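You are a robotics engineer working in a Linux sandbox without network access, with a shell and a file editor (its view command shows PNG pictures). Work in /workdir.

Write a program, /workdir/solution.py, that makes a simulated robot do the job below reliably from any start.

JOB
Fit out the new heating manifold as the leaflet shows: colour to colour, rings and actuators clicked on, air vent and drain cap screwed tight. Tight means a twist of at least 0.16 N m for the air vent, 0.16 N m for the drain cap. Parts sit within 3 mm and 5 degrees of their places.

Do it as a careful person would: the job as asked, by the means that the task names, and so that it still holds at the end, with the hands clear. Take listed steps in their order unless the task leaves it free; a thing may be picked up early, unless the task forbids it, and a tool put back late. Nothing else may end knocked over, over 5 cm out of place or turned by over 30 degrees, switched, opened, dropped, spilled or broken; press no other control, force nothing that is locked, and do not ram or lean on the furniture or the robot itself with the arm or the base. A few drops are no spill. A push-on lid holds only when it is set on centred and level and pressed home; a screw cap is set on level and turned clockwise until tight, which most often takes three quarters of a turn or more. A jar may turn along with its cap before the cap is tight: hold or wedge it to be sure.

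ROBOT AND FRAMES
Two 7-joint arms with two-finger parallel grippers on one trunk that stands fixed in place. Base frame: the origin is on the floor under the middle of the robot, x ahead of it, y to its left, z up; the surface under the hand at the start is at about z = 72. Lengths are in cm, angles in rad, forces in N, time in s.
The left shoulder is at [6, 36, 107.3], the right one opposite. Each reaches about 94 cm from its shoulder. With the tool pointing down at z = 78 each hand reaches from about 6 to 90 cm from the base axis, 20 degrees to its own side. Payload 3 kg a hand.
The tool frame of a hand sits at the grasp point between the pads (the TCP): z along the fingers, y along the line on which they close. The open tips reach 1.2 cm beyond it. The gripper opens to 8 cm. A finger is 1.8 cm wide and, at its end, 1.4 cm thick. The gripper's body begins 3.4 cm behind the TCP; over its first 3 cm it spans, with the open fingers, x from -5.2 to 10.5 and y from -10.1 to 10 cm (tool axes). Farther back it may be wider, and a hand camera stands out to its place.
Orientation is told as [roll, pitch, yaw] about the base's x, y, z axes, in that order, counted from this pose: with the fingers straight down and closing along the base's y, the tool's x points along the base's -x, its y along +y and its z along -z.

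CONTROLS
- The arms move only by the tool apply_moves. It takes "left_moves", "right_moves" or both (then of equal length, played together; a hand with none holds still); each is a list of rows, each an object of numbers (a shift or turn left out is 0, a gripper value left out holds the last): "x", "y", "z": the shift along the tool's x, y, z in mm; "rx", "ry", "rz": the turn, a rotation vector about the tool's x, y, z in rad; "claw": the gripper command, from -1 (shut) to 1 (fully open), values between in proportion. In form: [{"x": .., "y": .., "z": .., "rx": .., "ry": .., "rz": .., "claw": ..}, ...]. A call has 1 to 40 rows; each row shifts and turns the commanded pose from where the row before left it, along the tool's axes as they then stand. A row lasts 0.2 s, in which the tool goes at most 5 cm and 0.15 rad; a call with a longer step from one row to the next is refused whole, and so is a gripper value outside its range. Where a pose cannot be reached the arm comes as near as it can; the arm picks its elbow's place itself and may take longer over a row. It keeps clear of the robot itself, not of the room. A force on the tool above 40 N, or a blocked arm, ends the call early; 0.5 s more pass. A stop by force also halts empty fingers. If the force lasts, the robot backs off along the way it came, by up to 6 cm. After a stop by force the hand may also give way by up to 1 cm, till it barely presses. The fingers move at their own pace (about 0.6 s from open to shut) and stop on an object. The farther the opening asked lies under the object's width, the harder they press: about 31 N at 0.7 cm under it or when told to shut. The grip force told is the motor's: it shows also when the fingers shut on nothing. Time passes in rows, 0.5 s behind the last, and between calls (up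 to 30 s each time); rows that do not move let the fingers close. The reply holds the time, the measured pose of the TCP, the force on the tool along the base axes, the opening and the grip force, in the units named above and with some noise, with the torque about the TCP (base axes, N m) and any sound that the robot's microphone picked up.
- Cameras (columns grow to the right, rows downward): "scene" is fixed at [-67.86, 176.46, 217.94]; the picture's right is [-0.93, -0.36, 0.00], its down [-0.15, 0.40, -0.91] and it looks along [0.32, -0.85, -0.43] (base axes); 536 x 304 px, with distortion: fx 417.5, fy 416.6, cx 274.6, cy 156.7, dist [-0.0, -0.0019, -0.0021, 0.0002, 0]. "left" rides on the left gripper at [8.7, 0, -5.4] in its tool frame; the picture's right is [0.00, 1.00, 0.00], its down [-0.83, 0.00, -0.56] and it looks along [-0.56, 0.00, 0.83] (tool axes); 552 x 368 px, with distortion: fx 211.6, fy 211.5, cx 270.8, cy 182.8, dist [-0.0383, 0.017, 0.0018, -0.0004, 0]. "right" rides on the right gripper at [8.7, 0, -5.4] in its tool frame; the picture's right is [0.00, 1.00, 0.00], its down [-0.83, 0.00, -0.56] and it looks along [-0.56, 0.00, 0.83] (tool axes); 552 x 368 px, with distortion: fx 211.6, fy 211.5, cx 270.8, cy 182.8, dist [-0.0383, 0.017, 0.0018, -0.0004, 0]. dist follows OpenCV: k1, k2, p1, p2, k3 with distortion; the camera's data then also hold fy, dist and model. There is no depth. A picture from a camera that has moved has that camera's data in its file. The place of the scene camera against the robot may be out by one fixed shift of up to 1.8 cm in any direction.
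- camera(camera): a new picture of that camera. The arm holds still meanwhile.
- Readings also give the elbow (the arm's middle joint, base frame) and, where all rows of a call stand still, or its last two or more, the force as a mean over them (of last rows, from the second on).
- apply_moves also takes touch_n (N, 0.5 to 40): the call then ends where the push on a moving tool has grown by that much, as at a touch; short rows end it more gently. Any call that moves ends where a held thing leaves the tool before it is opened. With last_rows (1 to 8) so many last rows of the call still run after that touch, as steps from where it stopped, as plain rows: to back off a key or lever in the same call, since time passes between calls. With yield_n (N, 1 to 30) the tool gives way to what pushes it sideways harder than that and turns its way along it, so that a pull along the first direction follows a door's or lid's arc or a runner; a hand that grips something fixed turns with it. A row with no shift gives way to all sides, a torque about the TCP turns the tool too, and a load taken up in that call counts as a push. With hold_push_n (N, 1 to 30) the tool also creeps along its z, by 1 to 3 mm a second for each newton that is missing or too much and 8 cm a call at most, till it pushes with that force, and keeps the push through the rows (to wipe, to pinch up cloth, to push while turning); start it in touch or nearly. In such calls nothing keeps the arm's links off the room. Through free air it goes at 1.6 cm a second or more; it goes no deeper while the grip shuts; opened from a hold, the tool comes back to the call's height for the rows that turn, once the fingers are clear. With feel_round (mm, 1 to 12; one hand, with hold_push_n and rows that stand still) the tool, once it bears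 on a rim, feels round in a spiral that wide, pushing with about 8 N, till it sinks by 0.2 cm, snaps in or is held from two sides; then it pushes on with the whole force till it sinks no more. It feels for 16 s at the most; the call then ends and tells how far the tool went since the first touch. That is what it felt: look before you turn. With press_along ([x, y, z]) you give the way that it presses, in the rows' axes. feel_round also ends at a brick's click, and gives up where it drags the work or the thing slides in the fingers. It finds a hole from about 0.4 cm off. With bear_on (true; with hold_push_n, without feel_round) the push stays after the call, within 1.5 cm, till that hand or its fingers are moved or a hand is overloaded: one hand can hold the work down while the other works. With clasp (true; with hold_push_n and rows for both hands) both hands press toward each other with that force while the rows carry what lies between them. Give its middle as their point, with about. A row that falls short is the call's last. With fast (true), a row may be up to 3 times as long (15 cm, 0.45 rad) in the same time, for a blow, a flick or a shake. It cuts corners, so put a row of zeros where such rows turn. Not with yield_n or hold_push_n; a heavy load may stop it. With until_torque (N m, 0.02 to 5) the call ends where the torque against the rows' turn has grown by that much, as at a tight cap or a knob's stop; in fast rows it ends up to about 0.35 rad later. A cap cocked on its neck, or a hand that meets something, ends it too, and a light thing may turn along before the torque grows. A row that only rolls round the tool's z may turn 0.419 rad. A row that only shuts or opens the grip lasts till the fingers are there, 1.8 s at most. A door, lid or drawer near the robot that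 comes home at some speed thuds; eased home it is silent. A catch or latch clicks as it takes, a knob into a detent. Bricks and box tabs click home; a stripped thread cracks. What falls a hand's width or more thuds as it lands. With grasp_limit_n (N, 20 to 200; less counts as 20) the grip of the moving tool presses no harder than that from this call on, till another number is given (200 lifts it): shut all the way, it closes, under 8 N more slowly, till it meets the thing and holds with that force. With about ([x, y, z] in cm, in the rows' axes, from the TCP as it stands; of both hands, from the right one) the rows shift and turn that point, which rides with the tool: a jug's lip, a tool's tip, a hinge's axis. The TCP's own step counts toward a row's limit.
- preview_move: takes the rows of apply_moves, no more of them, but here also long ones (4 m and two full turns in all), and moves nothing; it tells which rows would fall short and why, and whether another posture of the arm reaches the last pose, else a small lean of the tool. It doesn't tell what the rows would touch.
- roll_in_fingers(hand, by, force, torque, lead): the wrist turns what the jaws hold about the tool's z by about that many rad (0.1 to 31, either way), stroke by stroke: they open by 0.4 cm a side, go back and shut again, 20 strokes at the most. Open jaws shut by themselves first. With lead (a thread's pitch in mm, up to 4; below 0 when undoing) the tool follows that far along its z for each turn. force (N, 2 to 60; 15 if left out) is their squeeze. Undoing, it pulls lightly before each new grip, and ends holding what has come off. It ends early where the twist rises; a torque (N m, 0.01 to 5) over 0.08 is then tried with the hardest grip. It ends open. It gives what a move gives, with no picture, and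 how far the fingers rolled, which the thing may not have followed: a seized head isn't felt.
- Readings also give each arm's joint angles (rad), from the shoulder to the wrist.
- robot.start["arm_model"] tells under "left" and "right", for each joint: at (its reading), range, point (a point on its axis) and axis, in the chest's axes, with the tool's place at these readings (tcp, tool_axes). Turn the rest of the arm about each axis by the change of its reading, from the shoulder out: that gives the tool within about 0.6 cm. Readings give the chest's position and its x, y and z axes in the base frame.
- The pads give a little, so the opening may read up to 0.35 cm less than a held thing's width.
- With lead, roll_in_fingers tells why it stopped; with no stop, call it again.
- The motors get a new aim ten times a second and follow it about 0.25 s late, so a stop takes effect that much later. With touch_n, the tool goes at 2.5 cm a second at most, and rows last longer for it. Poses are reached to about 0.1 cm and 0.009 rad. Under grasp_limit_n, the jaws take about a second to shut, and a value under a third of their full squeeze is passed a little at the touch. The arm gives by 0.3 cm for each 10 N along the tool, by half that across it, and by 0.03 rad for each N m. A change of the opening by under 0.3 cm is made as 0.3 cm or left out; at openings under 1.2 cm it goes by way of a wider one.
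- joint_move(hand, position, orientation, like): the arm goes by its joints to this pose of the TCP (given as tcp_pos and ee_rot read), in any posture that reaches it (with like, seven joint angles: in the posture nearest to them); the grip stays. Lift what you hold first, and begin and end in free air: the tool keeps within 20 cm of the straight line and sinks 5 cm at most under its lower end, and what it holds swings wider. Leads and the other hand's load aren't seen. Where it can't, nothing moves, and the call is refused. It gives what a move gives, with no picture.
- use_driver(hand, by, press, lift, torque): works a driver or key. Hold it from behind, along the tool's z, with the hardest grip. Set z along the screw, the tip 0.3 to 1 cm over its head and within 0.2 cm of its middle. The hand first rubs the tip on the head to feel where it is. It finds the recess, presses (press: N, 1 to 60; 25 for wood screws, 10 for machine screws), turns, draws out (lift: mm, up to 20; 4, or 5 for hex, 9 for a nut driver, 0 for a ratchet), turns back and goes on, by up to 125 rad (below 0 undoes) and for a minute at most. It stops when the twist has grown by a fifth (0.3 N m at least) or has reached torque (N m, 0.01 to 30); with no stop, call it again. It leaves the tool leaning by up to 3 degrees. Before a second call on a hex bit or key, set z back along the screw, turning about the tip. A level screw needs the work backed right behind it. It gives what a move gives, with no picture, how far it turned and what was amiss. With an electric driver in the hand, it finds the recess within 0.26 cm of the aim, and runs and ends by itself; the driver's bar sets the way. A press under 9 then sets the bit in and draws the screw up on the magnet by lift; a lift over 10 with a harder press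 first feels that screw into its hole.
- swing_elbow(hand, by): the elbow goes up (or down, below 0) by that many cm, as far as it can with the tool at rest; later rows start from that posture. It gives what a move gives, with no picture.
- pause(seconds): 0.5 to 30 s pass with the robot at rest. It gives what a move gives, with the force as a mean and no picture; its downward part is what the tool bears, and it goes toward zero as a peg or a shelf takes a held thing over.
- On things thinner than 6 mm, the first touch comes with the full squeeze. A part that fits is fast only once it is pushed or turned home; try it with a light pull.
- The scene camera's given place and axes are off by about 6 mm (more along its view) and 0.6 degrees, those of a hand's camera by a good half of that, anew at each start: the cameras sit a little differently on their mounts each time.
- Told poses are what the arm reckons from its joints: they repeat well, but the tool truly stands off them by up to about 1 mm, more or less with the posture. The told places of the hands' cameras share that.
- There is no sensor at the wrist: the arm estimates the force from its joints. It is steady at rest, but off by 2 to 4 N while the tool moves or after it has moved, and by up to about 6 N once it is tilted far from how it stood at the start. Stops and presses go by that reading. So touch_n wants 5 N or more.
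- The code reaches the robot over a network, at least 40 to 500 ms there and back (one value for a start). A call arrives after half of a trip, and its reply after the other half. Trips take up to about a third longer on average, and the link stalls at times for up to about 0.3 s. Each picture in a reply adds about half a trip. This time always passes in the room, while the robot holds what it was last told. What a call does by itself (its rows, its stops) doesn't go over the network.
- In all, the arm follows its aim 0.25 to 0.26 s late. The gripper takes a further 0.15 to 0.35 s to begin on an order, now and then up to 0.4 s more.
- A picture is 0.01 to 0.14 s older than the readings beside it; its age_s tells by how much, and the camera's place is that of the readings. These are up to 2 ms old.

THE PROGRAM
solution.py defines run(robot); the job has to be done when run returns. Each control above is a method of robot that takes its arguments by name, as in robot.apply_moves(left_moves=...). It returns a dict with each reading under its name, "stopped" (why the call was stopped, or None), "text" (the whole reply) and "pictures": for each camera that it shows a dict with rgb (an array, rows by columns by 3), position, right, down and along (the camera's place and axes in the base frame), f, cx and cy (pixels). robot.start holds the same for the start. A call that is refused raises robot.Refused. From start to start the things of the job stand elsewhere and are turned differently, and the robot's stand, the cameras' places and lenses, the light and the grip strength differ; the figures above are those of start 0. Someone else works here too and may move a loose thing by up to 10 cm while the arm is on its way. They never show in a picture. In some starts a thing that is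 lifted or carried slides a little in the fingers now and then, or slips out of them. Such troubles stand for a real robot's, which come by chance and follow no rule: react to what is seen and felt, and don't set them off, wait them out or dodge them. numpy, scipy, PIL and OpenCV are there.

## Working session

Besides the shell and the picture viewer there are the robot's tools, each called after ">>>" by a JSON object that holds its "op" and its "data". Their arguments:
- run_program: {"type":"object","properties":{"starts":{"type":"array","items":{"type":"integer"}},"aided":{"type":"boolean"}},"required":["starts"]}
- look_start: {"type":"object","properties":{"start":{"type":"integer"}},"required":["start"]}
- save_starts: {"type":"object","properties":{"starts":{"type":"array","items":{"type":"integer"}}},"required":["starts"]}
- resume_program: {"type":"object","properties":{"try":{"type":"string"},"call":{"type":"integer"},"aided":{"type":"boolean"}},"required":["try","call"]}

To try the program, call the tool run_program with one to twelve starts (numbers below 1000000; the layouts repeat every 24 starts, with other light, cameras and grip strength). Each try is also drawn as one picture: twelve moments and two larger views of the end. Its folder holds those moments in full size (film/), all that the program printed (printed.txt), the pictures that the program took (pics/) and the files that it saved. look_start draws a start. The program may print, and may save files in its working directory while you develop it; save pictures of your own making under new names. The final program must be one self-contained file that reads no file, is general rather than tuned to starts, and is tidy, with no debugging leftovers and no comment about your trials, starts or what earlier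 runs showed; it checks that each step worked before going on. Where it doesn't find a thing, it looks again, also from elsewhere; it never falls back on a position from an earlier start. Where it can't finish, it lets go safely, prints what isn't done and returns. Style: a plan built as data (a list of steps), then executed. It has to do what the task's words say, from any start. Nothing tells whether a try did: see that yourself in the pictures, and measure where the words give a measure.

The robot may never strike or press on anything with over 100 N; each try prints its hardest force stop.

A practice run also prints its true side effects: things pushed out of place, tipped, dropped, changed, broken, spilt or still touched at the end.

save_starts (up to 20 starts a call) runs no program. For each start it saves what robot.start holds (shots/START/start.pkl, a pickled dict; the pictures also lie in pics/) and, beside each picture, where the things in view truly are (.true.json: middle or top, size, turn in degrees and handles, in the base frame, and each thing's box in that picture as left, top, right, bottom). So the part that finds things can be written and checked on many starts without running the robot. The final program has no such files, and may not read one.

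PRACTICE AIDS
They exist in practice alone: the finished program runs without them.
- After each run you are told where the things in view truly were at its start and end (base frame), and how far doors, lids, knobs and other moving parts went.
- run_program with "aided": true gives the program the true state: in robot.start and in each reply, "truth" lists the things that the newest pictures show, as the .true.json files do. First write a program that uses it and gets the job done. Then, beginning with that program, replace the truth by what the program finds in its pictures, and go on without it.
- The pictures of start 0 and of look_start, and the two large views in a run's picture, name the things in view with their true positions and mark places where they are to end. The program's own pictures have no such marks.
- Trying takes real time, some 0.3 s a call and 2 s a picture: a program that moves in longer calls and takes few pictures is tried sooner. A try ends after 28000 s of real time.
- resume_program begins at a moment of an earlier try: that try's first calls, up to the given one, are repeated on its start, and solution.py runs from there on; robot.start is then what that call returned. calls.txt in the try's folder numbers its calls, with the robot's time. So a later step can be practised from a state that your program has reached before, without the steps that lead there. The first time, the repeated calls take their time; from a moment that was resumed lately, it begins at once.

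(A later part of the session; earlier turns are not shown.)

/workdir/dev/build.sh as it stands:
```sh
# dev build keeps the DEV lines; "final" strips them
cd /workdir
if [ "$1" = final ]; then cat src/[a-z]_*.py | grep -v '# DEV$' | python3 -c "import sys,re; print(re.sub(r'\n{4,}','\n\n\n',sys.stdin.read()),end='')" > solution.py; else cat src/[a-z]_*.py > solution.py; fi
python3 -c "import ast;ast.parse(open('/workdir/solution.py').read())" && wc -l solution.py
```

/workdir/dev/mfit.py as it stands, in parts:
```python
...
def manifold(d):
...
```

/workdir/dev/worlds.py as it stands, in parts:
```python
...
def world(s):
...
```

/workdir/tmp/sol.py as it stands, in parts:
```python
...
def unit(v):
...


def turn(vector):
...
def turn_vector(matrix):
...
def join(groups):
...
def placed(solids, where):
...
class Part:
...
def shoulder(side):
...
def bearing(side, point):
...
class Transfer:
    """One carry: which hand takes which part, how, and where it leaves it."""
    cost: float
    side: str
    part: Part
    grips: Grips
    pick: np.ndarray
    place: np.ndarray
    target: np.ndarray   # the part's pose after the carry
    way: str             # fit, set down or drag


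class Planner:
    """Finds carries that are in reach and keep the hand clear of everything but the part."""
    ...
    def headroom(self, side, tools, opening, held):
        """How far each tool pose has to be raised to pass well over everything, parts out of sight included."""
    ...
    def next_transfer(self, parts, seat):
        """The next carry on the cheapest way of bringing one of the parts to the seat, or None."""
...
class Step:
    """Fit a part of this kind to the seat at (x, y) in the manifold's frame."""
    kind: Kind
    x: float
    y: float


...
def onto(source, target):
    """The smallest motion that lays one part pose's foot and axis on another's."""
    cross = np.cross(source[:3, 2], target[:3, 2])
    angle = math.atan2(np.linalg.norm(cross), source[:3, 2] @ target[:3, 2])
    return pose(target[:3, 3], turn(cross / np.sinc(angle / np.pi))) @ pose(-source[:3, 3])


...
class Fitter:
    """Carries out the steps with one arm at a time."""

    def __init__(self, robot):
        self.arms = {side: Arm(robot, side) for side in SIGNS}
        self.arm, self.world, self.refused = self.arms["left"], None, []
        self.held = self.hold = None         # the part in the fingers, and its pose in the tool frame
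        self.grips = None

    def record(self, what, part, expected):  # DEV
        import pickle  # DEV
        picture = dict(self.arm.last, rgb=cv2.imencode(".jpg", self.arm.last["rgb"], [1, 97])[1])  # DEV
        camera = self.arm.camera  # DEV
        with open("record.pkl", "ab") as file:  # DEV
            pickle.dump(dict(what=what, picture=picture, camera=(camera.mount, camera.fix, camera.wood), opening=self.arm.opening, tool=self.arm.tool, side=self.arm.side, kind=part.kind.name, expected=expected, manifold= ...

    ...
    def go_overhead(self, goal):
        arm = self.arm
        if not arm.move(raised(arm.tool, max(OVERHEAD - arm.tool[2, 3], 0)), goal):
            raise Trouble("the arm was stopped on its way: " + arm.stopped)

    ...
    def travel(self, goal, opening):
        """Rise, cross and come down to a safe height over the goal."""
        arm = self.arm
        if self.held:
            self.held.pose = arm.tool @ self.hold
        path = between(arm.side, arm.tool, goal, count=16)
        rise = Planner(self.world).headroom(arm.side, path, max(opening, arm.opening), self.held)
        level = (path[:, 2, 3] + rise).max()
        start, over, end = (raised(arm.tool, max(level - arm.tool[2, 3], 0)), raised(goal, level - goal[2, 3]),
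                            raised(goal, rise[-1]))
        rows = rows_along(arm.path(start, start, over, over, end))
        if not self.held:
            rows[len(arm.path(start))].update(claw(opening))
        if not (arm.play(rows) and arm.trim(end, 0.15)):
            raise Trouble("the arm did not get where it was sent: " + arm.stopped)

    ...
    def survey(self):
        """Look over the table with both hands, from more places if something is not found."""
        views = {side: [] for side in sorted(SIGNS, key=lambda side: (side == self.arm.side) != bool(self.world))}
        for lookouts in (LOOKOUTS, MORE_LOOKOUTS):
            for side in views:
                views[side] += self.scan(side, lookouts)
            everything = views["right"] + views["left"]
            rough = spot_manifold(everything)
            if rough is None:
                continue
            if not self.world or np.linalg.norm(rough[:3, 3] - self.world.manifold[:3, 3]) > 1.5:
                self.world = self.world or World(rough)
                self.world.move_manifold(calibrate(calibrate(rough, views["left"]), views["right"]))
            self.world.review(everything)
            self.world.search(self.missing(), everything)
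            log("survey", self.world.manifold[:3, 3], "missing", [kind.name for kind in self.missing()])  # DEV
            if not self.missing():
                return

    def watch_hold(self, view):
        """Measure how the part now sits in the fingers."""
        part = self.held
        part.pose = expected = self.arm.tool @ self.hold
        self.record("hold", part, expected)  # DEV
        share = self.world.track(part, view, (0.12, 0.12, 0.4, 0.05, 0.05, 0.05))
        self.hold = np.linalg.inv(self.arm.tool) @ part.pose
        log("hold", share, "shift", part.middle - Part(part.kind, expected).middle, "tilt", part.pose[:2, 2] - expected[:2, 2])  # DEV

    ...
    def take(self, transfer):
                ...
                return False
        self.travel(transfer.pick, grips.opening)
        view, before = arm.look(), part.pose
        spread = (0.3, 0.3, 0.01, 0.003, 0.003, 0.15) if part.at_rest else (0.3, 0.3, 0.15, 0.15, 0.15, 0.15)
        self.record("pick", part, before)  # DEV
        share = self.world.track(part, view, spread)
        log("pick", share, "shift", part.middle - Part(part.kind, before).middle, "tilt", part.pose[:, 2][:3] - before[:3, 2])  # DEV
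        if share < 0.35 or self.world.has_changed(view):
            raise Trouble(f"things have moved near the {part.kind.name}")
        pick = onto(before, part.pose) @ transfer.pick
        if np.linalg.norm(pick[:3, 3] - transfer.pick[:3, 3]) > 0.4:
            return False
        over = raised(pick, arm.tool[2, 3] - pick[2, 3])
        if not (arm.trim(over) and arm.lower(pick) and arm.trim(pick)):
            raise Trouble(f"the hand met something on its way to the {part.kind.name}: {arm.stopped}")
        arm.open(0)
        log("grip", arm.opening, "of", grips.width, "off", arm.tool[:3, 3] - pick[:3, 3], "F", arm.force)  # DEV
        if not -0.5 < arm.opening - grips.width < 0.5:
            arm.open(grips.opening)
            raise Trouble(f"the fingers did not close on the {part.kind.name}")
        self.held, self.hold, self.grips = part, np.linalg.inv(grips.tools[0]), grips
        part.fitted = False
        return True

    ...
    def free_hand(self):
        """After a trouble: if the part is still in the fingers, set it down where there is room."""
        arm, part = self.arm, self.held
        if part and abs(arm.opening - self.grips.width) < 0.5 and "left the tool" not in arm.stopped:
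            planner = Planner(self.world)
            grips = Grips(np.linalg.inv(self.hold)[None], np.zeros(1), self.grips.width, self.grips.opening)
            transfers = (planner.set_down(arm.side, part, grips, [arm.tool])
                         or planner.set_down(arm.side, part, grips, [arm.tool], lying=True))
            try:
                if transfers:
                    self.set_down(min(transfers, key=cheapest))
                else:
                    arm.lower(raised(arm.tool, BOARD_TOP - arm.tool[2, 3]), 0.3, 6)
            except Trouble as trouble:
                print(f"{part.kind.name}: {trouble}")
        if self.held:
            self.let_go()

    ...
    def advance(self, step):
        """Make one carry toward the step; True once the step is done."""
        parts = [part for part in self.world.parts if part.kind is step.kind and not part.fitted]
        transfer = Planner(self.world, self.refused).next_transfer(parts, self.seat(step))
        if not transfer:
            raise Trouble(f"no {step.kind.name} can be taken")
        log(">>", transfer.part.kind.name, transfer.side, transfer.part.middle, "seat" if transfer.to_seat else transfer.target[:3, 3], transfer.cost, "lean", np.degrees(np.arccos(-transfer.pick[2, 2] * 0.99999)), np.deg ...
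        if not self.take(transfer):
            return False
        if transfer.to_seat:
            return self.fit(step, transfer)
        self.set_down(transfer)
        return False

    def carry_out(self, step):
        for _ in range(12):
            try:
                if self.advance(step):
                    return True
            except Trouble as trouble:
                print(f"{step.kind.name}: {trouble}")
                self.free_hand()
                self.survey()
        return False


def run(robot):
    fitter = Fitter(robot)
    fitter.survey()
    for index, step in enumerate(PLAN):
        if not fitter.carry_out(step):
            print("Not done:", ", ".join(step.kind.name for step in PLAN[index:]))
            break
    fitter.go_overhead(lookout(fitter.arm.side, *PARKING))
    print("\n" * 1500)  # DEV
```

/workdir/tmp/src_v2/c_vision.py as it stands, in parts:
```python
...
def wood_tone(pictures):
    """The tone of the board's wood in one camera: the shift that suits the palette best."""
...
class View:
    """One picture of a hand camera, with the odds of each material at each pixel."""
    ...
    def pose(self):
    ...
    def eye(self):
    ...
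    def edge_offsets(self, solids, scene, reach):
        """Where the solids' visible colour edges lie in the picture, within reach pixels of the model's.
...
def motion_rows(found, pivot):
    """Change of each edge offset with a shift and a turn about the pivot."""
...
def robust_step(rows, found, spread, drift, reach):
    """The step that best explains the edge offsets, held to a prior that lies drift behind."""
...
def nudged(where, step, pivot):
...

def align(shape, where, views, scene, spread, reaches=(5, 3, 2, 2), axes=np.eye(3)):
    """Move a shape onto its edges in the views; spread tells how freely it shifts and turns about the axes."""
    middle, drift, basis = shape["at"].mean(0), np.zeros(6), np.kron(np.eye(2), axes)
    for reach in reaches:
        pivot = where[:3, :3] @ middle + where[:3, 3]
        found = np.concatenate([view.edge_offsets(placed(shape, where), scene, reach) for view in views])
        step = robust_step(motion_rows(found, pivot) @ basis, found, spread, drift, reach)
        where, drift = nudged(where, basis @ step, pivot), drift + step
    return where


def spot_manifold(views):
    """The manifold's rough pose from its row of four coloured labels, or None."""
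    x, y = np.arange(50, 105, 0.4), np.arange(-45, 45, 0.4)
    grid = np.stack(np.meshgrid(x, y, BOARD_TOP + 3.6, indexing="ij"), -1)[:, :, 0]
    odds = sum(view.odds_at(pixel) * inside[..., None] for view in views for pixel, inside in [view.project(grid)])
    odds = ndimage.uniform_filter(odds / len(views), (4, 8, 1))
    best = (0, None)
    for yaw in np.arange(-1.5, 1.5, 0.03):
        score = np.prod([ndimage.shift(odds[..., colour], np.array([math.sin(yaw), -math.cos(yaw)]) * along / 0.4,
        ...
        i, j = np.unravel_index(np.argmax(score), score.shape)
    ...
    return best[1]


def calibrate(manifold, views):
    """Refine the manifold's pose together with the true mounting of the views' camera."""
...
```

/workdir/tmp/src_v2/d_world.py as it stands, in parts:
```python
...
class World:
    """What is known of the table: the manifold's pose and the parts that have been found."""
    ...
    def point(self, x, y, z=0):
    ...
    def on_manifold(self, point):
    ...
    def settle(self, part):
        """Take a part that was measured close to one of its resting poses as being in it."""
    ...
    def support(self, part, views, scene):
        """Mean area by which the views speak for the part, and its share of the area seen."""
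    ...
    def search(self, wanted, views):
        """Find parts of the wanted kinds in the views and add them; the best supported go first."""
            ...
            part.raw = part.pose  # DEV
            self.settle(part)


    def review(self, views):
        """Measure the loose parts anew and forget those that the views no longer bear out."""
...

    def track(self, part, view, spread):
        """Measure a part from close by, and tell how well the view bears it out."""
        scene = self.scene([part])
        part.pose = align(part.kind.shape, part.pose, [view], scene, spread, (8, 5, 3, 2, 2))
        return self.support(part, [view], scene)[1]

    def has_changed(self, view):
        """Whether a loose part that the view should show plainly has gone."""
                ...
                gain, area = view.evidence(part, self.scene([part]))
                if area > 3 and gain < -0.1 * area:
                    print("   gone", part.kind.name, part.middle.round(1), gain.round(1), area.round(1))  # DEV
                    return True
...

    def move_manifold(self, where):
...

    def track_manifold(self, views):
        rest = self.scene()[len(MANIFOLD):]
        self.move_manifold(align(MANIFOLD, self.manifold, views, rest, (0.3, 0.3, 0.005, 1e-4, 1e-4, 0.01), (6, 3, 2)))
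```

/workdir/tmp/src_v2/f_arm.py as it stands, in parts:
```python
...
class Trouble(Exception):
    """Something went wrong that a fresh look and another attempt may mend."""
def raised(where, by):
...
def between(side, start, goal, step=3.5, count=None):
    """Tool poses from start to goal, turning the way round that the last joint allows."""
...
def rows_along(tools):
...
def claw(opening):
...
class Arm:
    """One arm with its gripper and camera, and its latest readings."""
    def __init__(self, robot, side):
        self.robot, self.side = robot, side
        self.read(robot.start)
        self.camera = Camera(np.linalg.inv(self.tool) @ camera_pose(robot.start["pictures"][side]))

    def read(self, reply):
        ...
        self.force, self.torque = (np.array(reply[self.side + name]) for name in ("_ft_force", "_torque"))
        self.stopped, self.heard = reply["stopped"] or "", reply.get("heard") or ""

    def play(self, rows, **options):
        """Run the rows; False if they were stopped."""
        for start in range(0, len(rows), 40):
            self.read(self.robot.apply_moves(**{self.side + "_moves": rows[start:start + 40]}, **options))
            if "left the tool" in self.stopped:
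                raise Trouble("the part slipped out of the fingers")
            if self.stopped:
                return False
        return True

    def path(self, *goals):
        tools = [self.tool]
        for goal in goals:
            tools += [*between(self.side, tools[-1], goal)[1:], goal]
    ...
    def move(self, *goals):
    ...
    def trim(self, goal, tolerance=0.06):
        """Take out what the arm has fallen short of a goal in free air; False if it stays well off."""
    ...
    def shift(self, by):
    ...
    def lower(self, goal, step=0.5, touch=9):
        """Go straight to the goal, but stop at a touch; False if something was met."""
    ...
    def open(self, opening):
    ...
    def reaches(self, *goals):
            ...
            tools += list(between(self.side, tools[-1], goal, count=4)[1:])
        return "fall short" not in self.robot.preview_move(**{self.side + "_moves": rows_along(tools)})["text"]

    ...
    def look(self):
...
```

```bash
cd /workdir && python3 - <<'E'
p='src/d_world.py'; s=open(p).read()
s=s.replace('''            self.settle(part)


    def review''','''            self.settle(part)

    def review''')
s=s.replace('''    def track(self, part, view, spread):
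        """Measure a part from close by, and tell how well the view bears it out."""
        scene = self.scene([part])
        part.pose = align(part.kind.shape, part.pose, [view], scene, spread, (8, 5, 3, 2, 2))''','''    def track(self, part, view, spread):
        """Measure a part from close by, and tell how well the view bears it out."""
        scene = self.scene([part])
        part.pose = align(part.kind.shape, part.pose, [view], scene, spread, (8, 5, 3, 2, 2))''')
s=s.replace("gain < -0.1 * area","gain < -0.4 * area")
s=s.replace('''                    print("   gone", part.kind.name, part.middle.round(1), gain.round(1), area.round(1))  # DEV''','''                    log("gone", part.kind.name, part.middle, gain, area)  # DEV''')
s=s.replace('''    def track_manifold(self, views):
        rest = self.scene()[len(MANIFOLD):]
        self.move_manifold(align(MANIFOLD, self.manifold, views, rest, (0.3, 0.3, 0.005, 1e-4, 1e-4, 0.01), (6, 3, 2)))
''','''    def track_manifold(self, view):
        """Measure the manifold from close by; False if the view does not bear it out."""
        rest = self.scene()[len(MANIFOLD):]
        where = align(MANIFOLD, self.manifold, [view], rest, (0.3, 0.3, 0.005, 1e-4, 1e-4, 0.01), (8, 5, 3, 2))
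        found = view.edge_offsets(placed(MANIFOLD, where), rest, 2)
        if found[abs(found[:, 6]) < 1.2, 7].sum() < 0.25 * len(found):
            return False
        self.move_manifold(where)
        return True
''')
open(p,'w').write(s)

p='src/c_vision.py'; s=open(p).read()
s=s.replace('''reaches=(5, 3, 2, 2), axes=np.eye(3)):
    """Move a shape onto its edges in the views; spread tells how freely it shifts and turns about the axes."""
    middle, drift, basis = shape["at"].mean(0), np.zeros(6), np.kron(np.eye(2), axes)''','''reaches):
    """Move a shape onto its edges in the views; spread tells how freely it shifts and turns."""
    middle, drift = shape["at"].mean(0), np.zeros(6)''')
s=s.replace('''        step = robust_step(motion_rows(found, pivot) @ basis, found, spread, drift, reach)
        where, drift = nudged(where, basis @ step, pivot), drift + step''','''        step = robust_step(motion_rows(found, pivot), found, spread, drift, reach)
        where, drift = nudged(where, step, pivot), drift + step''')
open(p,'w').write(s)

p='src/f_arm.py'; s=open(p).read()
s=s.replace('''        self.stopped, self.heard = reply["stopped"] or "", reply.get("heard") or ""
''','''        self.stopped, self.heard = reply["stopped"] or "", reply.get("heard") or ""
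        self.joints = np.array(reply[self.side + "_joint angles"])

    @property
    def is_twisted(self):
        """Whether the elbow has wandered far from its place over the line from shoulder to wrist."""
        return abs(self.joints[2]) > 0.9

    def untwist(self):
        """Bring the elbow back up, with the tool ending where it is."""
        swing = -SIGNS[self.side] * bearing(self.side, self.tool[:3, 3])
        self.read(self.robot.joint_move(hand=self.side, position=self.tool[:3, 3].tolist(),
                                        orientation=Rotation.from_matrix(self.tool[:3, :3] @ DOWN).as_euler("xyz").tolist(),
                                        like=[swing, 0.15, 0, 2.0, 0, 1.0, swing]))
''')
open(p,'w').write(s)
E
cat > src/g_fitter.py <<'E'


# ---------------------------------------------------------------- doing the job

@dataclass(frozen=True)
class Step:
    """Fit a part of this kind to the seat at (x, y) in the manifold's frame."""
    kind: Kind
    x: float
    y: float


PLAN = ([Step(CAP, RETURN, STUD), Step(VENT, SUPPLY, STUD)]
        + [Step(kind, bar, y) for kind, bar in ((METER, SUPPLY), (RING, SUPPLY), (INSERT, RETURN))
           for y, _ in CIRCUITS.values()]
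        + [Step(ACTUATORS[name], RETURN, y) for name, (y, _) in CIRCUITS.items()]
        + [Step(RED_DIAL, SUPPLY, WELL), Step(BLUE_DIAL, RETURN, WELL)])

# Places (x, y, z, yaw, pitch) from which the left hand looks over the table; the right hand's are mirrored.
LOOKOUTS = [(66, 6, 92, 0, 0), (72, 14, 90, -0.9, -0.25), (72, 8, 90, 0.9, 0.2), (64, 30, 92, 0, 0),
            (80, 28, 92, 0, 0.15), (72, 40, 92, -1.3, 0.1), (74, 42, 92, 0.7, 0)]
MORE_LOOKOUTS = [(60, 42, 92, -0.5, 0), (58, 20, 90, -1.5, 0.3), (60, 0, 90, 0.3, 0.3), (76, 0, 92, -1.2, 0.2),
                 (80, 12, 92, -0.3, 0.3), (76, 22, 90, -2.4, 0.2), (84, 40, 92, -0.5, 0.1)]
PARKING = (66, 48, 100, 0, 0)
OVERHEAD = 92
PUSH_LIMIT, THREAD_PITCH, TIGHT_TWIST = 29, 0.15, 0.3
ATTEMPTS = 16        # carries and mishaps allowed for one step


def lookout(side, x, y, z, yaw, pitch):
    return pose((x, SIGNS[side] * y, z), turn(UP * SIGNS[side] * yaw) @ turn((0, pitch, 0)) @ DOWN)


def onto(source, target):
    """The smallest motion that lays one part pose's foot and axis on another's."""
    cross = np.cross(source[:3, 2], target[:3, 2])
    angle = math.atan2(np.linalg.norm(cross), source[:3, 2] @ target[:3, 2])
    return pose(target[:3, 3], turn(cross / np.sinc(angle / np.pi))) @ pose(-source[:3, 3])


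def is_started(part, seat):
    """Whether the part already stands in line on the seat."""
    x, y, z = part.pose[:3, 3] - seat[:3, 3]
    return math.hypot(x, y) < 0.3 and -0.5 < z < 1.5 and part.tilt < 0.12


def log(*items):  # DEV
    with open("log.txt", "a") as file:  # DEV
        print("  ", *[np.round(item, 2) + 0.0 if isinstance(item, (float, np.ndarray)) else item for item in items], file=file)  # DEV


class Fitter:
    """Carries out the steps with one arm at a time."""

    def __init__(self, robot):
        self.arms = {side: Arm(robot, side) for side in SIGNS}
        self.arm, self.world, self.refused = self.arms["left"], None, []
        self.held = self.hold = self.grips = None    # the part in the fingers, its pose in the tool frame, the grip

    def record(self, what, part, expected):  # DEV
        import pickle  # DEV
        picture = dict(self.arm.last, rgb=cv2.imencode(".jpg", self.arm.last["rgb"], [1, 97])[1])  # DEV
        camera = self.arm.camera  # DEV
        with open("record.pkl", "ab") as file:  # DEV
            pickle.dump(dict(what=what, picture=picture, camera=(camera.mount, camera.fix, camera.wood), opening=self.arm.opening, tool=self.arm.tool, side=self.arm.side, kind=part.kind.name, expected=expected, manifold=self.world.manifold, others=[(p.kind.name, p.pose, p.fitted) for p in self.world.parts if p is not part]), file)  # DEV

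    # -- getting about

    def go_overhead(self, goal):
        arm = self.arm
        if not arm.move(raised(arm.tool, max(OVERHEAD - arm.tool[2, 3], 0)), goal):
            raise Trouble("the arm was stopped on its way: " + arm.stopped)

    def park(self):
        self.go_overhead(lookout(self.arm.side, *PARKING))
        if self.arm.is_twisted:
            log("twisted", self.arm.side, self.arm.joints)  # DEV
            self.arm.untwist()
            log("untwisted", self.arm.joints, self.arm.stopped)  # DEV

    def use(self, side):
        """Make this the working arm, with the other one out of its way."""
        if side != self.arm.side:
            self.park()
            self.arm = self.arms[side]
        if self.arm.is_twisted:
            self.park()
        return self.arm

    def travel(self, goal, opening):
        """Rise, cross and come down to a safe height over the goal."""
        arm = self.arm
        if self.held:
            self.held.pose = arm.tool @ self.hold
        path = between(arm.side, arm.tool, goal, count=16)
        rise = Planner(self.world).headroom(arm.side, path, max(opening, arm.opening), self.held)
        level = (path[:, 2, 3] + rise).max()
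        start, over, end = (raised(arm.tool, max(level - arm.tool[2, 3], 0)), raised(goal, level - goal[2, 3]),
                            raised(goal, rise[-1]))
        rows = rows_along(arm.path(start, start, over, over, end))
        if not self.held:
            rows[len(arm.path(start))].update(claw(opening))
        if not (arm.play(rows) and arm.trim(end, 0.15)):
            log("short", end[:3, 3], arm.tool[:3, 3], arm.joints)  # DEV
            if not arm.is_twisted:
                self.refused.append((arm.side, goal))
            raise Trouble("the arm did not get where it was sent " + arm.stopped)

    # -- looking

    def missing(self):
        kinds = [step.kind for step in PLAN]
        for part in self.world.parts:
            kinds.remove(part.kind)
        return kinds

    def scan(self, side, lookouts):
        pictures = []
        for place in lookouts:
            arm = self.use(side)
            self.go_overhead(lookout(side, *place))
            if arm.opening < 7.5:
                arm.open(8)
            pictures.append(arm.picture())
        if arm.camera.wood is None:
            arm.camera.wood = wood_tone(pictures[:3])
        return [View(picture, arm.camera, arm.opening) for picture in pictures]

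    def survey(self):
        """Look over the table with both hands, from more places if something is not found."""
        views = {side: [] for side in sorted(SIGNS, key=lambda side: (side == self.arm.side) != bool(self.world))}
        for lookouts in (LOOKOUTS, MORE_LOOKOUTS):
            for side in views:
                views[side] += self.scan(side, lookouts)
            everything = views["right"] + views["left"]
            rough = spot_manifold(everything)
            if rough is None:
                continue
            if not self.world or np.linalg.norm(rough[:3, 3] - self.world.manifold[:3, 3]) > 1.5:
                self.world = self.world or World(rough)
                self.world.move_manifold(calibrate(calibrate(rough, views["left"]), views["right"]))
            self.world.review(everything)
            known = list(self.world.parts)  # DEV
            self.world.search(self.missing(), everything)
            log("survey", self.world.manifold[:3, 3], "missing", [kind.name for kind in self.missing()])  # DEV
            [log("  new", part.kind.name, part.middle, np.degrees(part.tilt), np.array(part.score)) for part in self.world.parts if part not in known]  # DEV
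            if not self.missing():
                return
        if not self.world:
            raise Trouble("the manifold is not to be seen")

    def watch_hold(self, view):
        """Measure how the part now sits in the fingers."""
        part = self.held
        part.pose = self.arm.tool @ self.hold
        expected = part.pose  # DEV
        self.record("hold", part, expected)  # DEV
        self.world.track(part, view, (0.12, 0.12, 0.4, 0.03, 0.03, 0.03))
        self.hold = np.linalg.inv(self.arm.tool) @ part.pose
        log("hold", self.world.support(part, [view], self.world.scene([part]))[1], "shift", part.middle - Part(part.kind, expected).middle, "tilt", part.pose[:2, 2] - expected[:2, 2], "q", self.arm.joints)  # DEV

    # -- taking, setting down and dragging

    def close_in(self, transfer):
        """Bring the hand over the part and measure it; the tool pose at which to meet it, or None to plan anew."""
        arm, part = self.use(transfer.side), transfer.part
        for goals in ([transfer.pick], [transfer.pick, transfer.place]):
            if not arm.reaches(*goals):
                log("refused", len(goals), arm.joints)  # DEV
                self.refused.append((arm.side, goals[-1]))
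                return None
        self.travel(transfer.pick, transfer.grips.opening)
        view, before = arm.look(), part.pose
        spread = (0.3, 0.3, 0.01, 0.003, 0.003, 0.15) if part.at_rest else (0.3, 0.3, 0.15, 0.15, 0.15, 0.15)
        self.record("pick", part, before)  # DEV
        share = self.world.track(part, view, spread)
        log("pick", share, "shift", part.middle - Part(part.kind, before).middle, "tilt", part.pose[:, 2][:3] - before[:3, 2], "q", arm.joints)  # DEV
        if share < 0.08 or self.world.has_changed(view):
            raise Trouble(f"things have moved near the {part.kind.name}")
        pick = onto(before, part.pose) @ transfer.pick
        if np.linalg.norm(pick[:3, 3] - transfer.pick[:3, 3]) > 0.4:
            return None
        arm.trim(raised(pick, arm.tool[2, 3] - pick[2, 3]))
        return pick

    def take(self, part, grips, pick):
        arm = self.arm
        if not (arm.lower(pick) and arm.trim(pick)):
            self.refused.append((arm.side, pick))
            raise Trouble(f"the hand met something on its way to the {part.kind.name} {arm.stopped}")
        arm.open(0)
        log("grip", arm.opening, "of", grips.width, "off", arm.tool[:3, 3] - pick[:3, 3], "F", arm.force)  # DEV
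        if abs(arm.opening - grips.width) > 0.5:
            arm.open(grips.opening)
            raise Trouble(f"the fingers did not close on the {part.kind.name}")
        self.held, self.hold, self.grips = part, np.linalg.inv(grips.tools[0]), grips

    def let_go(self):
        self.held.pose = self.arm.tool @ self.hold
        self.held = None
        self.arm.open(self.grips.opening)

    def set_down(self, transfer):
        arm, part = self.arm, self.held
        self.travel(transfer.place, arm.opening)
        self.watch_hold(arm.look())
        place = onto(part.pose, transfer.target) @ arm.tool
        arm.trim(raised(place, arm.tool[2, 3] - place[2, 3]), 0.15)
        arm.lower(raised(place, 0.8))
        arm.lower(raised(place, -0.05), 0.15, 5)
        log("down", arm.tool[:3, 3] - place[:3, 3], arm.stopped[-30:], "F", arm.force)  # DEV
        if arm.tool[2, 3] > place[2, 3] + 0.6:
            self.refused.append((arm.side, transfer.place))
            raise Trouble(f"something is in the way of setting the {part.kind.name} down")
        self.let_go()
        self.world.settle(part)

    def drag(self, transfer, pick):
        """Press the shut fingers lightly on the part and slide it along."""
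        arm = self.arm
        arm.lower(raised(pick, 0.6))
        arm.lower(raised(pick, -0.7), 0.15, 5)
        log("drag from", arm.tool[:3, 3] - pick[:3, 3], arm.force)  # DEV
        goal = transfer.place @ np.linalg.inv(transfer.pick) @ arm.tool
        arm.play(rows_along([arm.tool] * 4 + list(between(arm.side, arm.tool, goal, 0.3))),
                 hold_push_n=6, press_along=arm.downward)
        log("drag to", arm.tool[:3, 3] - goal[:3, 3], arm.force, arm.stopped)  # DEV
        transfer.part.pose = transfer.target
        self.survey()

    def free_hand(self):
        """After a trouble: if the part is still in the fingers, set it down where there is room."""
        arm, part = self.arm, self.held
        if part and abs(arm.opening - self.grips.width) < 0.5 and "left the tool" not in arm.stopped:
            planner = Planner(self.world, self.refused)
            grips = replace(self.grips, tools=np.linalg.inv(self.hold)[None])
            transfers = [transfer for heading in (None, np.pi, 0)
                         for transfer in sorted(planner.set_down(arm.side, part, grips, [arm.tool], heading), key=cheapest)]
            try:
                if transfers:
                    self.set_down(transfers[0])
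            except Trouble as trouble:
                print(f"{part.kind.name}: {trouble}")
                return self.free_hand()
            if self.held:
                arm.lower(raised(arm.tool, BOARD_TOP - arm.tool[2, 3]), 0.3, 6)
        if self.held:
            self.let_go()

    # -- fitting

    def seat(self, step):
        return pose(self.world.point(step.x, step.y, step.kind.seat))

    def aim(self, step, transfer):
        """Hold the part just over its seat, as the camera sees both."""
        arm, part = self.arm, self.held
        home = onto(transfer.place @ self.hold, self.seat(step)) @ transfer.place
        self.travel(home, arm.opening)
        rim = Planner(self.world).rim(part, self.seat(step))
        for _ in range(3):
            arm.lower(raised(home, rim + 1.2))
            view = arm.look()
            self.watch_hold(view)
            before = self.world.manifold[:3, 3]  # DEV
            if not self.world.track_manifold(view):
                raise Trouble("the manifold has moved")
            log("manifold", self.world.manifold[:3, 3] - before)  # DEV
            guess, home = home, self.home(step)
            if abs(home - guess).max() < 0.3:
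                break
        arm.trim(raised(home, rim + 0.4), 0.04)

    def home(self, step):
        """The tool pose that has the held part home on its seat."""
        return onto(self.arm.tool @ self.hold, self.seat(step)) @ self.arm.tool

    def enter(self, step, feel):
        """Lower the part till it bears; False if it stays on a rim, even after feeling round if that is asked."""
        arm, kind, home = self.arm, step.kind, self.home(step)
        for touch in (6, 9):
            arm.lower(raised(arm.tool, home[2, 3] - arm.tool[2, 3] - 0.1), 0.2, touch)
            log("touch", kind.seat + arm.tool[2, 3] - home[2, 3], arm.tool[:2, 3] - home[:2, 3], "F", arm.force, arm.heard)  # DEV
            if arm.tool[2, 3] - home[2, 3] < kind.mouth - kind.seat:
                return True
        if feel:
            arm.play([{}] * 8, hold_push_n=8, feel_round=4, press_along=arm.downward)
            log("felt", kind.seat + arm.tool[2, 3] - home[2, 3], arm.tool[:2, 3] - home[:2, 3], arm.stopped)  # DEV
        return arm.tool[2, 3] - home[2, 3] < kind.mouth - kind.seat

    def press(self, step):
        """Push straight down in small steps, giving way sideways, then take the load off; True if it went home."""
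        arm, home, clicks = self.arm, self.home(step), step.kind.fastening == "click"
        start, calm, sent = arm.tool[:3, 3], arm.force, np.zeros(3)
        inward = unit((shoulder(arm.side) - start) * (1, 1, 0))
        for _ in range(20):
            load = arm.force - calm
            there = arm.tool[2, 3] < home[2, 3] + 0.1 and load[2] > 18 and not clicks
            if "snap" in arm.heard or there or load[2] > PUSH_LIMIT or arm.stopped and sent.any():
                break
            push = 0.25 * (0.15 * inward - UP) + 0.008 * load * (1, 1, 0)
            arm.shift(push)
            sent = sent + push
        pressed = arm.force[2] - calm[2] > 18 and arm.tool[2, 3] < home[2, 3] + (0.05 if clicks else 0.35)
        log("press", step.kind.seat + arm.tool[2, 3] - home[2, 3], "load", arm.force - calm, "sent", sent, arm.heard, arm.stopped)  # DEV
        if not arm.stopped:
            arm.shift(0.9 * (arm.tool[:3, 3] - start - sent))
        return "snap" in arm.heard or pressed

    def screw(self, step):
        """Turn the part clockwise, stroke by stroke; True once it resists twice running."""
        arm, start, twists = self.arm, self.arm.tool, []
        pivot, angle = (start @ self.hold)[:3, 3], STROKE * 2 * np.pi / len(SPINS)
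        sink = THREAD_PITCH * angle / (2 * np.pi)
        for stroke in range(18):
            drop = min(0.1 + stroke * sink, pivot[2] - self.seat(step)[2, 3] + 0.1)
            arc = [raised(nudged(start, np.r_[0, 0, 0, -UP * angle * share], pivot), -drop - sink * share)
                   for share in np.linspace(0, 1, 17)]
            if stroke:
                arm.open(self.grips.opening)
                back = [tool for tool in arc if (turn_vector(tool[:3, :3] @ arm.tool[:3, :3].T) @ UP) > 0.02]
                arm.play(rows_along([arm.tool] + back[::-1]))
                arm.trim(arc[0], 0.04)
                arm.open(0)
            arm.play(rows_along([arm.tool] + arc[1:]), until_torque=0.6)
            twists.append(arm.torque[2] + 0.6 * ("torque grew" in arm.stopped))
            log("stroke", stroke, arm.tool[2, 3] - start[2, 3], "T", arm.torque[2], "F", arm.force, arm.opening, arm.stopped[11:60], arm.heard)  # DEV
            if stroke > 4 and min(twists[-2:]) > min(np.median(twists[:5]), 0) + TIGHT_TWIST:
                return True
        return False

    def is_seated(self, part, step):
        """Draw the hand back and see whether the part sits down on its seat."""
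        arm = self.arm
        self.travel(arm.tool, arm.opening)
        view = arm.look()
        if not self.world.track_manifold(view):
            raise Trouble("the manifold has moved")
        part.pose = self.seat(step)
        self.record("seated", part, part.pose)  # DEV
        share = self.world.track(part, view, (0.03, 0.03, 0.5, 0.01, 0.01, 0.01))
        log("seated", share, "proud", part.pose[2, 3] - self.seat(step)[2, 3])  # DEV
        return share >= 0 and part.pose[2, 3] < self.seat(step)[2, 3] + 0.35

    def fit(self, step, transfer):
        """Fasten the held part on its seat and check it."""
        part, inside = self.held, is_started(self.held, self.seat(step))
        for feel in (False, False, True):
            if not inside:
                self.aim(step, transfer)
                self.arm.heard = ""
                inside = self.enter(step, feel)
        if not inside:
            raise Trouble("it found no way into its seat")
        fast = self.screw(step) if step.kind.fastening == "screw" else self.press(step)
        self.let_go()
        if not (self.is_seated(part, step) and fast):
            raise Trouble("it is not home yet")
        part.pose, part.fitted = self.seat(step), True

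    def advance(self, step):
        """Make one carry toward the step; True once the step is done."""
        seat = self.seat(step)
        parts = [part for part in self.world.parts if part.kind is step.kind and not part.fitted]
        parts = [part for part in parts if self.world.on_manifold(part.middle)] or parts
        transfer = Planner(self.world, self.refused).next_transfer(parts, seat)
        if not transfer:
            self.refused.clear()
            raise Trouble(f"no {step.kind.name} can be taken")
        if transfer.way == "fit" and is_started(transfer.part, seat):
            transfer.pick = onto(seat, transfer.part.pose) @ transfer.place
        log(">>", transfer.part.kind.name, transfer.side, transfer.part.middle, transfer.way, transfer.target[:3, 3], transfer.cost, "lean", np.degrees(np.arccos(-transfer.pick[2, 2] * 0.99999)), np.degrees(np.arccos(-transfer.place[2, 2] * 0.99999)), "calls", CALLS[0])  # DEV
        pick = self.close_in(transfer)
        if pick is None:
            return False
        if transfer.way == "drag":
            self.drag(transfer, pick)
            return False
        self.take(transfer.part, transfer.grips, pick)
        if transfer.way == "set down":
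            self.set_down(transfer)
            return False
        self.fit(step, transfer)
        return True

    def carry_out(self, step):
        """Work at the step till it is done, looking afresh after each trouble."""
        stale = not self.world
        for _ in range(ATTEMPTS):
            try:
                if stale:
                    self.survey()
                stale = False
                if self.advance(step):
                    return True
            except (Trouble, self.arm.robot.Refused) as trouble:
                print(f"{step.kind.name}: {trouble}")
                log("!!", step.kind.name, str(trouble), self.arm.tool[:3, 3], "calls", CALLS[0])  # DEV
                self.free_hand()
                stale = True
        return False


CALLS = [0]  # DEV
def run(robot):
    class Counter:  # DEV
        def __getattr__(self, name, robot=robot):  # DEV
            CALLS[0] += name in ("apply_moves", "camera", "preview_move", "joint_move")  # DEV
            return getattr(robot, name)  # DEV
    robot = Counter()  # DEV
    fitter = Fitter(robot)
    left = list(PLAN)
    while left and fitter.carry_out(left[0]):
        left.pop(0)
    if left:
        print("Not done:", ", ".join(step.kind.name for step in left))
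    try:
        fitter.park()
    except (Trouble, robot.Refused) as trouble:
        print("The arm is not parked:", trouble)
E
python3 - <<'E'
p='/workdir/src/f_arm.py'; s=open(p).read()
s=s.replace('''        self.robot, self.side = robot, side
''','''        self.robot, self.side = robot, side
        self.heard = ""      # sounds since this was last emptied
''')
s=s.replace('''        self.stopped, self.heard = reply["stopped"] or "", reply.get("heard") or ""
        self.joints = np.array(reply[self.side + "_joint angles"])
''','''        self.joints, self.stopped = np.array(reply[self.side + "_joint angles"]), reply["stopped"] or ""
        self.heard += reply.get("heard") or ""

    @property
    def downward(self):
        """Straight down, in the tool's axes."""
        return (-self.tool[2, :3]).tolist()
''')
open(p,'w').write(s)
p='/workdir/src/g_fitter.py'; s=open(p).read()
s=s.replace('''        for feel in (False, False, True):
            if not inside:
                self.aim(step, transfer)
                self.arm.heard = ""
                inside''','''        self.arm.heard = ""
        for feel in (False, False, True):
            if not inside:
                self.aim(step, transfer)
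                inside''')
open(p,'w').write(s)
E
bash dev/build.sh; python3 -c "
import pickle; s=pickle.load(open('shots/0/start.pkl','rb')); print([k for k in s if 'joint' in k])"; python3 -m pyflakes solution.py 2>&1 | head
```

```text
1531 solution.py
['left_joint angles', 'right_joint angles']
python3.13: No module named pyflakes
```

>>> {"op": "run_program", "data": {"starts": [0,7,25]}}

```text
start 0: the program ran to its end; ended at 3238 s after 1703 calls; force stops 0; side effects: none; picture: runs/017_start0/film.png
truly, at the start (base frame, cm): valve insert middle [76.1, 25.7, 74.4], turned -174.0 degrees; flow meter middle [61.2, -22.5, 75.7], turned -26.0 degrees; valve insert middle [67.7, 17.6, 74.4], turned -11.0 degrees; flow meter middle [71.4, -28.0, 75.7], turned -90.0 degrees; valve insert middle [80.3, 17.4, 74.4], turned 26.0 degrees; flow meter middle [75.7, -31.7, 75.7], turned 101.0 degrees; valve insert middle [83.4, 24.9, 74.4], turned 171.0 degrees; flow meter middle [85.0, -28.0, 75.7], turned -90.0 degrees; blue thermometer middle [69.3, 29.8, 74.3], turned -91.0 degrees; red thermometer middle [81.9, 32.8, 74.3], turned -34.0 degrees; red actuator middle [78.2, -41.6, 75.5], turned -90.0 degrees; locking ring middle [73.2, 15.8, 73.7], turned -178.0 degrees; yellow actuator middle [64.5, -37.1, 74.8], turned 29.0 degrees; locking ring middle [68.4, 23.3, 73.7], turned -17.0 degrees; green actuator middle [85.0, -41.6, 75.5], turned -90.0 degrees; locking ring middle [90.8, 19.0, 72.8], turned 95.0 degrees
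truly, at the end (base frame, cm): flow meter middle [82.9, 2.0, 80.2], turned 8.0 degrees; flow meter middle [82.9, -3.0, 80.2], turned -107.0 degrees; flow meter middle [82.7, -13.0, 80.2], turned 100.0 degrees; flow meter middle [82.8, -8.1, 80.2], turned -77.0 degrees; blue thermometer middle [75.1, 8.1, 78.7], turned -95.0 degrees; red thermometer middle [83.1, 8.0, 78.7], turned -71.0 degrees; red actuator middle [75.0, 2.1, 80.6], turned -49.0 degrees; locking ring middle [83.0, 2.0, 79.7], turned -164.0 degrees; yellow actuator middle [74.9, -2.9, 80.6], turned 89.0 degrees; locking ring middle [82.9, -3.0, 79.7], turned -9.0 degrees; green actuator middle [74.8, -7.9, 80.6], turned -53.0 degrees; locking ring middle [82.7, -13.0, 79.7], turned -170.0 degrees; blue actuator middle [74.7, -12.9, 80.6], turned -77.0 degrees; locking ring middle [82.8, -8.0, 79.7], turned -101.0 degrees; air vent middle [82.6, -19.0, 80.5], turned 127.0 degrees; drain cap middle [74.6, -18.9, 78.8], turned -124.0 degrees
truly, parts that move: soap bar drawer slides from 0 (shut) to 270 (open) mm: 0 at the start, 0 to 0 on the way, 0 at the end; moth block drawer slides from 0 (shut) to 270 (open) mm: 0 at the start, 0 to 0 on the way, 0 at the end
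drain cap: it is not home yet
drain cap: it is not home yet
drain cap: it is not home yet
locking ring: things have moved near the locking ring
valve insert: the part slipped out of the fingers
valve insert: the part slipped out of the fingers
green actuator: the part slipped out of the fingers
green actuator: the fingers did not close on the green actuator
green actuator: the fingers did not close on the green actuator
green actuator: the fingers did not close on the green actuator

start 7: the program ran to its end; ended at 1231 s after 774 calls; force stops 0; side effects: none; picture: runs/017_start7/film.png
truly, at the start (base frame, cm): valve insert middle [91.3, 24.4, 73.5], turned -46.0 degrees; flow meter middle [61.5, -14.0, 75.7], turned 93.0 degrees; valve insert middle [90.2, 19.7, 73.5], turned -172.0 degrees; flow meter middle [72.5, -30.3, 75.7], turned 78.0 degrees; valve insert middle [82.4, 16.3, 74.4], turned 7.0 degrees; flow meter middle [67.7, -28.7, 75.7], turned -36.0 degrees; valve insert middle [82.3, 21.0, 74.4], turned 167.0 degrees; flow meter middle [85.0, -28.0, 75.7], turned -90.0 degrees; blue thermometer middle [63.2, 34.6, 74.3], turned -110.0 degrees; red thermometer middle [77.6, 40.9, 73.4], turned 132.0 degrees; red actuator middle [78.2, -41.6, 75.5], turned -90.0 degrees; locking ring middle [74.1, 16.5, 73.7], turned -75.0 degrees; yellow actuator middle [62.6, -34.6, 74.8], turned -128.0 degrees; locking ring middle [71.4, 24.8, 73.7], turned -90.0 degrees; green actuator middle [85.0, -41.6, 75.5], turned -90.0 degrees; locking ring middle [68.7, 18.6, 73.7], turned -130.0 degrees
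truly, at the end (base frame, cm): flow meter middle [82.8, 1.9, 80.2], turned 121.0 degrees; flow meter middle [82.8, -3.0, 80.2], turned 64.0 degrees; flow meter middle [82.7, -13.1, 80.2], turned -46.0 degrees; flow meter middle [82.8, -8.1, 80.2], turned -78.0 degrees; blue thermometer middle [74.9, 8.0, 78.7], turned -125.0 degrees; red thermometer middle [82.9, 7.9, 78.7], turned 108.0 degrees; red actuator middle [74.8, 2.0, 80.6], turned -48.0 degrees; locking ring middle [82.7, -13.1, 79.7], turned -120.0 degrees; yellow actuator middle [74.8, -3.0, 80.6], turned -113.0 degrees; locking ring middle [82.8, -8.1, 79.7], turned -77.0 degrees; green actuator middle [74.8, -8.0, 80.6], turned -74.0 degrees; locking ring middle [82.8, -3.1, 79.7], turned -77.0 degrees; blue actuator middle [74.7, -13.0, 80.6], turned -128.0 degrees; locking ring middle [82.8, 1.9, 79.7], turned -114.0 degrees; air vent middle [82.7, -19.1, 80.5], turned -168.0 degrees; drain cap middle [74.7, -19.0, 78.8], turned -55.0 degrees

start 25: the program ran to its end; ended at 1761 s after 936 calls; force stops 0; side effects: none; picture: runs/017_start25/film.png
truly, at the start (base frame, cm): valve insert middle [66.6, 23.8, 74.4], turned -99.0 degrees; flow meter middle [65.4, -32.8, 75.7], turned 108.0 degrees; valve insert middle [71.3, 26.8, 74.4], turned 147.0 degrees; flow meter middle [71.4, -23.0, 75.7], turned -90.0 degrees; valve insert middle [79.1, 26.4, 74.4], turned -4.0 degrees; flow meter middle [76.3, -25.5, 75.7], turned 64.0 degrees; valve insert middle [83.1, 24.1, 74.4], turned 56.0 degrees; flow meter middle [85.0, -23.0, 75.7], turned -90.0 degrees; blue thermometer middle [61.9, 18.8, 74.3], turned -89.0 degrees; red thermometer middle [78.5, 38.5,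 74.3], turned -24.0 degrees; red actuator middle [78.2, -36.6, 75.5], turned -90.0 degrees; locking ring middle [62.4, 31.2, 73.7], turned 44.0 degrees; yellow actuator middle [64.0, -8.7, 74.8], turned 101.0 degrees; locking ring middle [90.2, 25.1, 73.3], turned -119.0 degrees; green actuator middle [85.0, -36.6, 75.5], turned -90.0 degrees; locking ring middle [79.9, 31.1, 73.7], turned 14.0 degrees
truly, at the end (base frame, cm): valve insert middle [71.3, 26.8, 74.4], turned 147.0 degrees; flow meter middle [82.8, -3.1, 80.2], turned -105.0 degrees; valve insert middle [79.1, 26.4, 74.4], turned -4.0 degrees; flow meter middle [82.8, -8.1, 80.2], turned 69.0 degrees; valve insert middle [83.1, 24.1, 74.4], turned 56.0 degrees; blue thermometer middle [61.9, 18.8, 74.3], turned -89.0 degrees; red thermometer middle [78.5, 38.5, 74.3], turned -24.0 degrees; red actuator middle [78.2, -36.6, 75.5], turned -90.0 degrees; yellow actuator middle [63.7, -8.6, 74.8], turned 162.0 degrees; locking ring middle [98.0, 30.2, 72.8], turned -155.0 degrees; green actuator middle [85.0, -36.6, 75.5], turned -90.0 degrees; locking ring middle [82.8, 1.9, 79.7], turned 25.0 degrees; blue actuator middle [70.8, -35.3, 74.8], turned 126.0 degrees; locking ring middle [82.8, -3.1, 79.7], turned 35.0 degrees; air vent middle [82.7, -14.1, 80.5], turned 120.0 degrees; drain cap middle [74.7, -14.0, 78.8], turned -155.0 degrees
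truly, parts that move: soap bar drawer slides from 0 (shut) to 270 (open) mm: 0 at the start, 0 to 0 on the way, 0 at the end
locking ring: things have moved near the locking ring
locking ring: no locking ring can be taken
locking ring: no locking ring can be taken
locking ring: no locking ring can be taken
locking ring: no locking ring can be taken
locking ring: no locking ring can be taken
locking ring: no locking ring can be taken
locking ring: no locking ring can be taken
locking ring: no locking ring can be taken
locking ring: no locking ring can be taken
locking ring: no locking ring can be taken
locking ring: no locking ring can be taken
locking ring: no locking ring can be taken
locking ring: no locking ring can be taken
locking ring: no locking ring can be taken
locking ring: no locking ring can be taken
locking ring: no locking ring can be taken
Not done: locking ring, valve insert, valve insert, valve insert, valve insert, red actuator, yellow actuator, green actuator, blue actuator, red thermometer, blue thermometer
```

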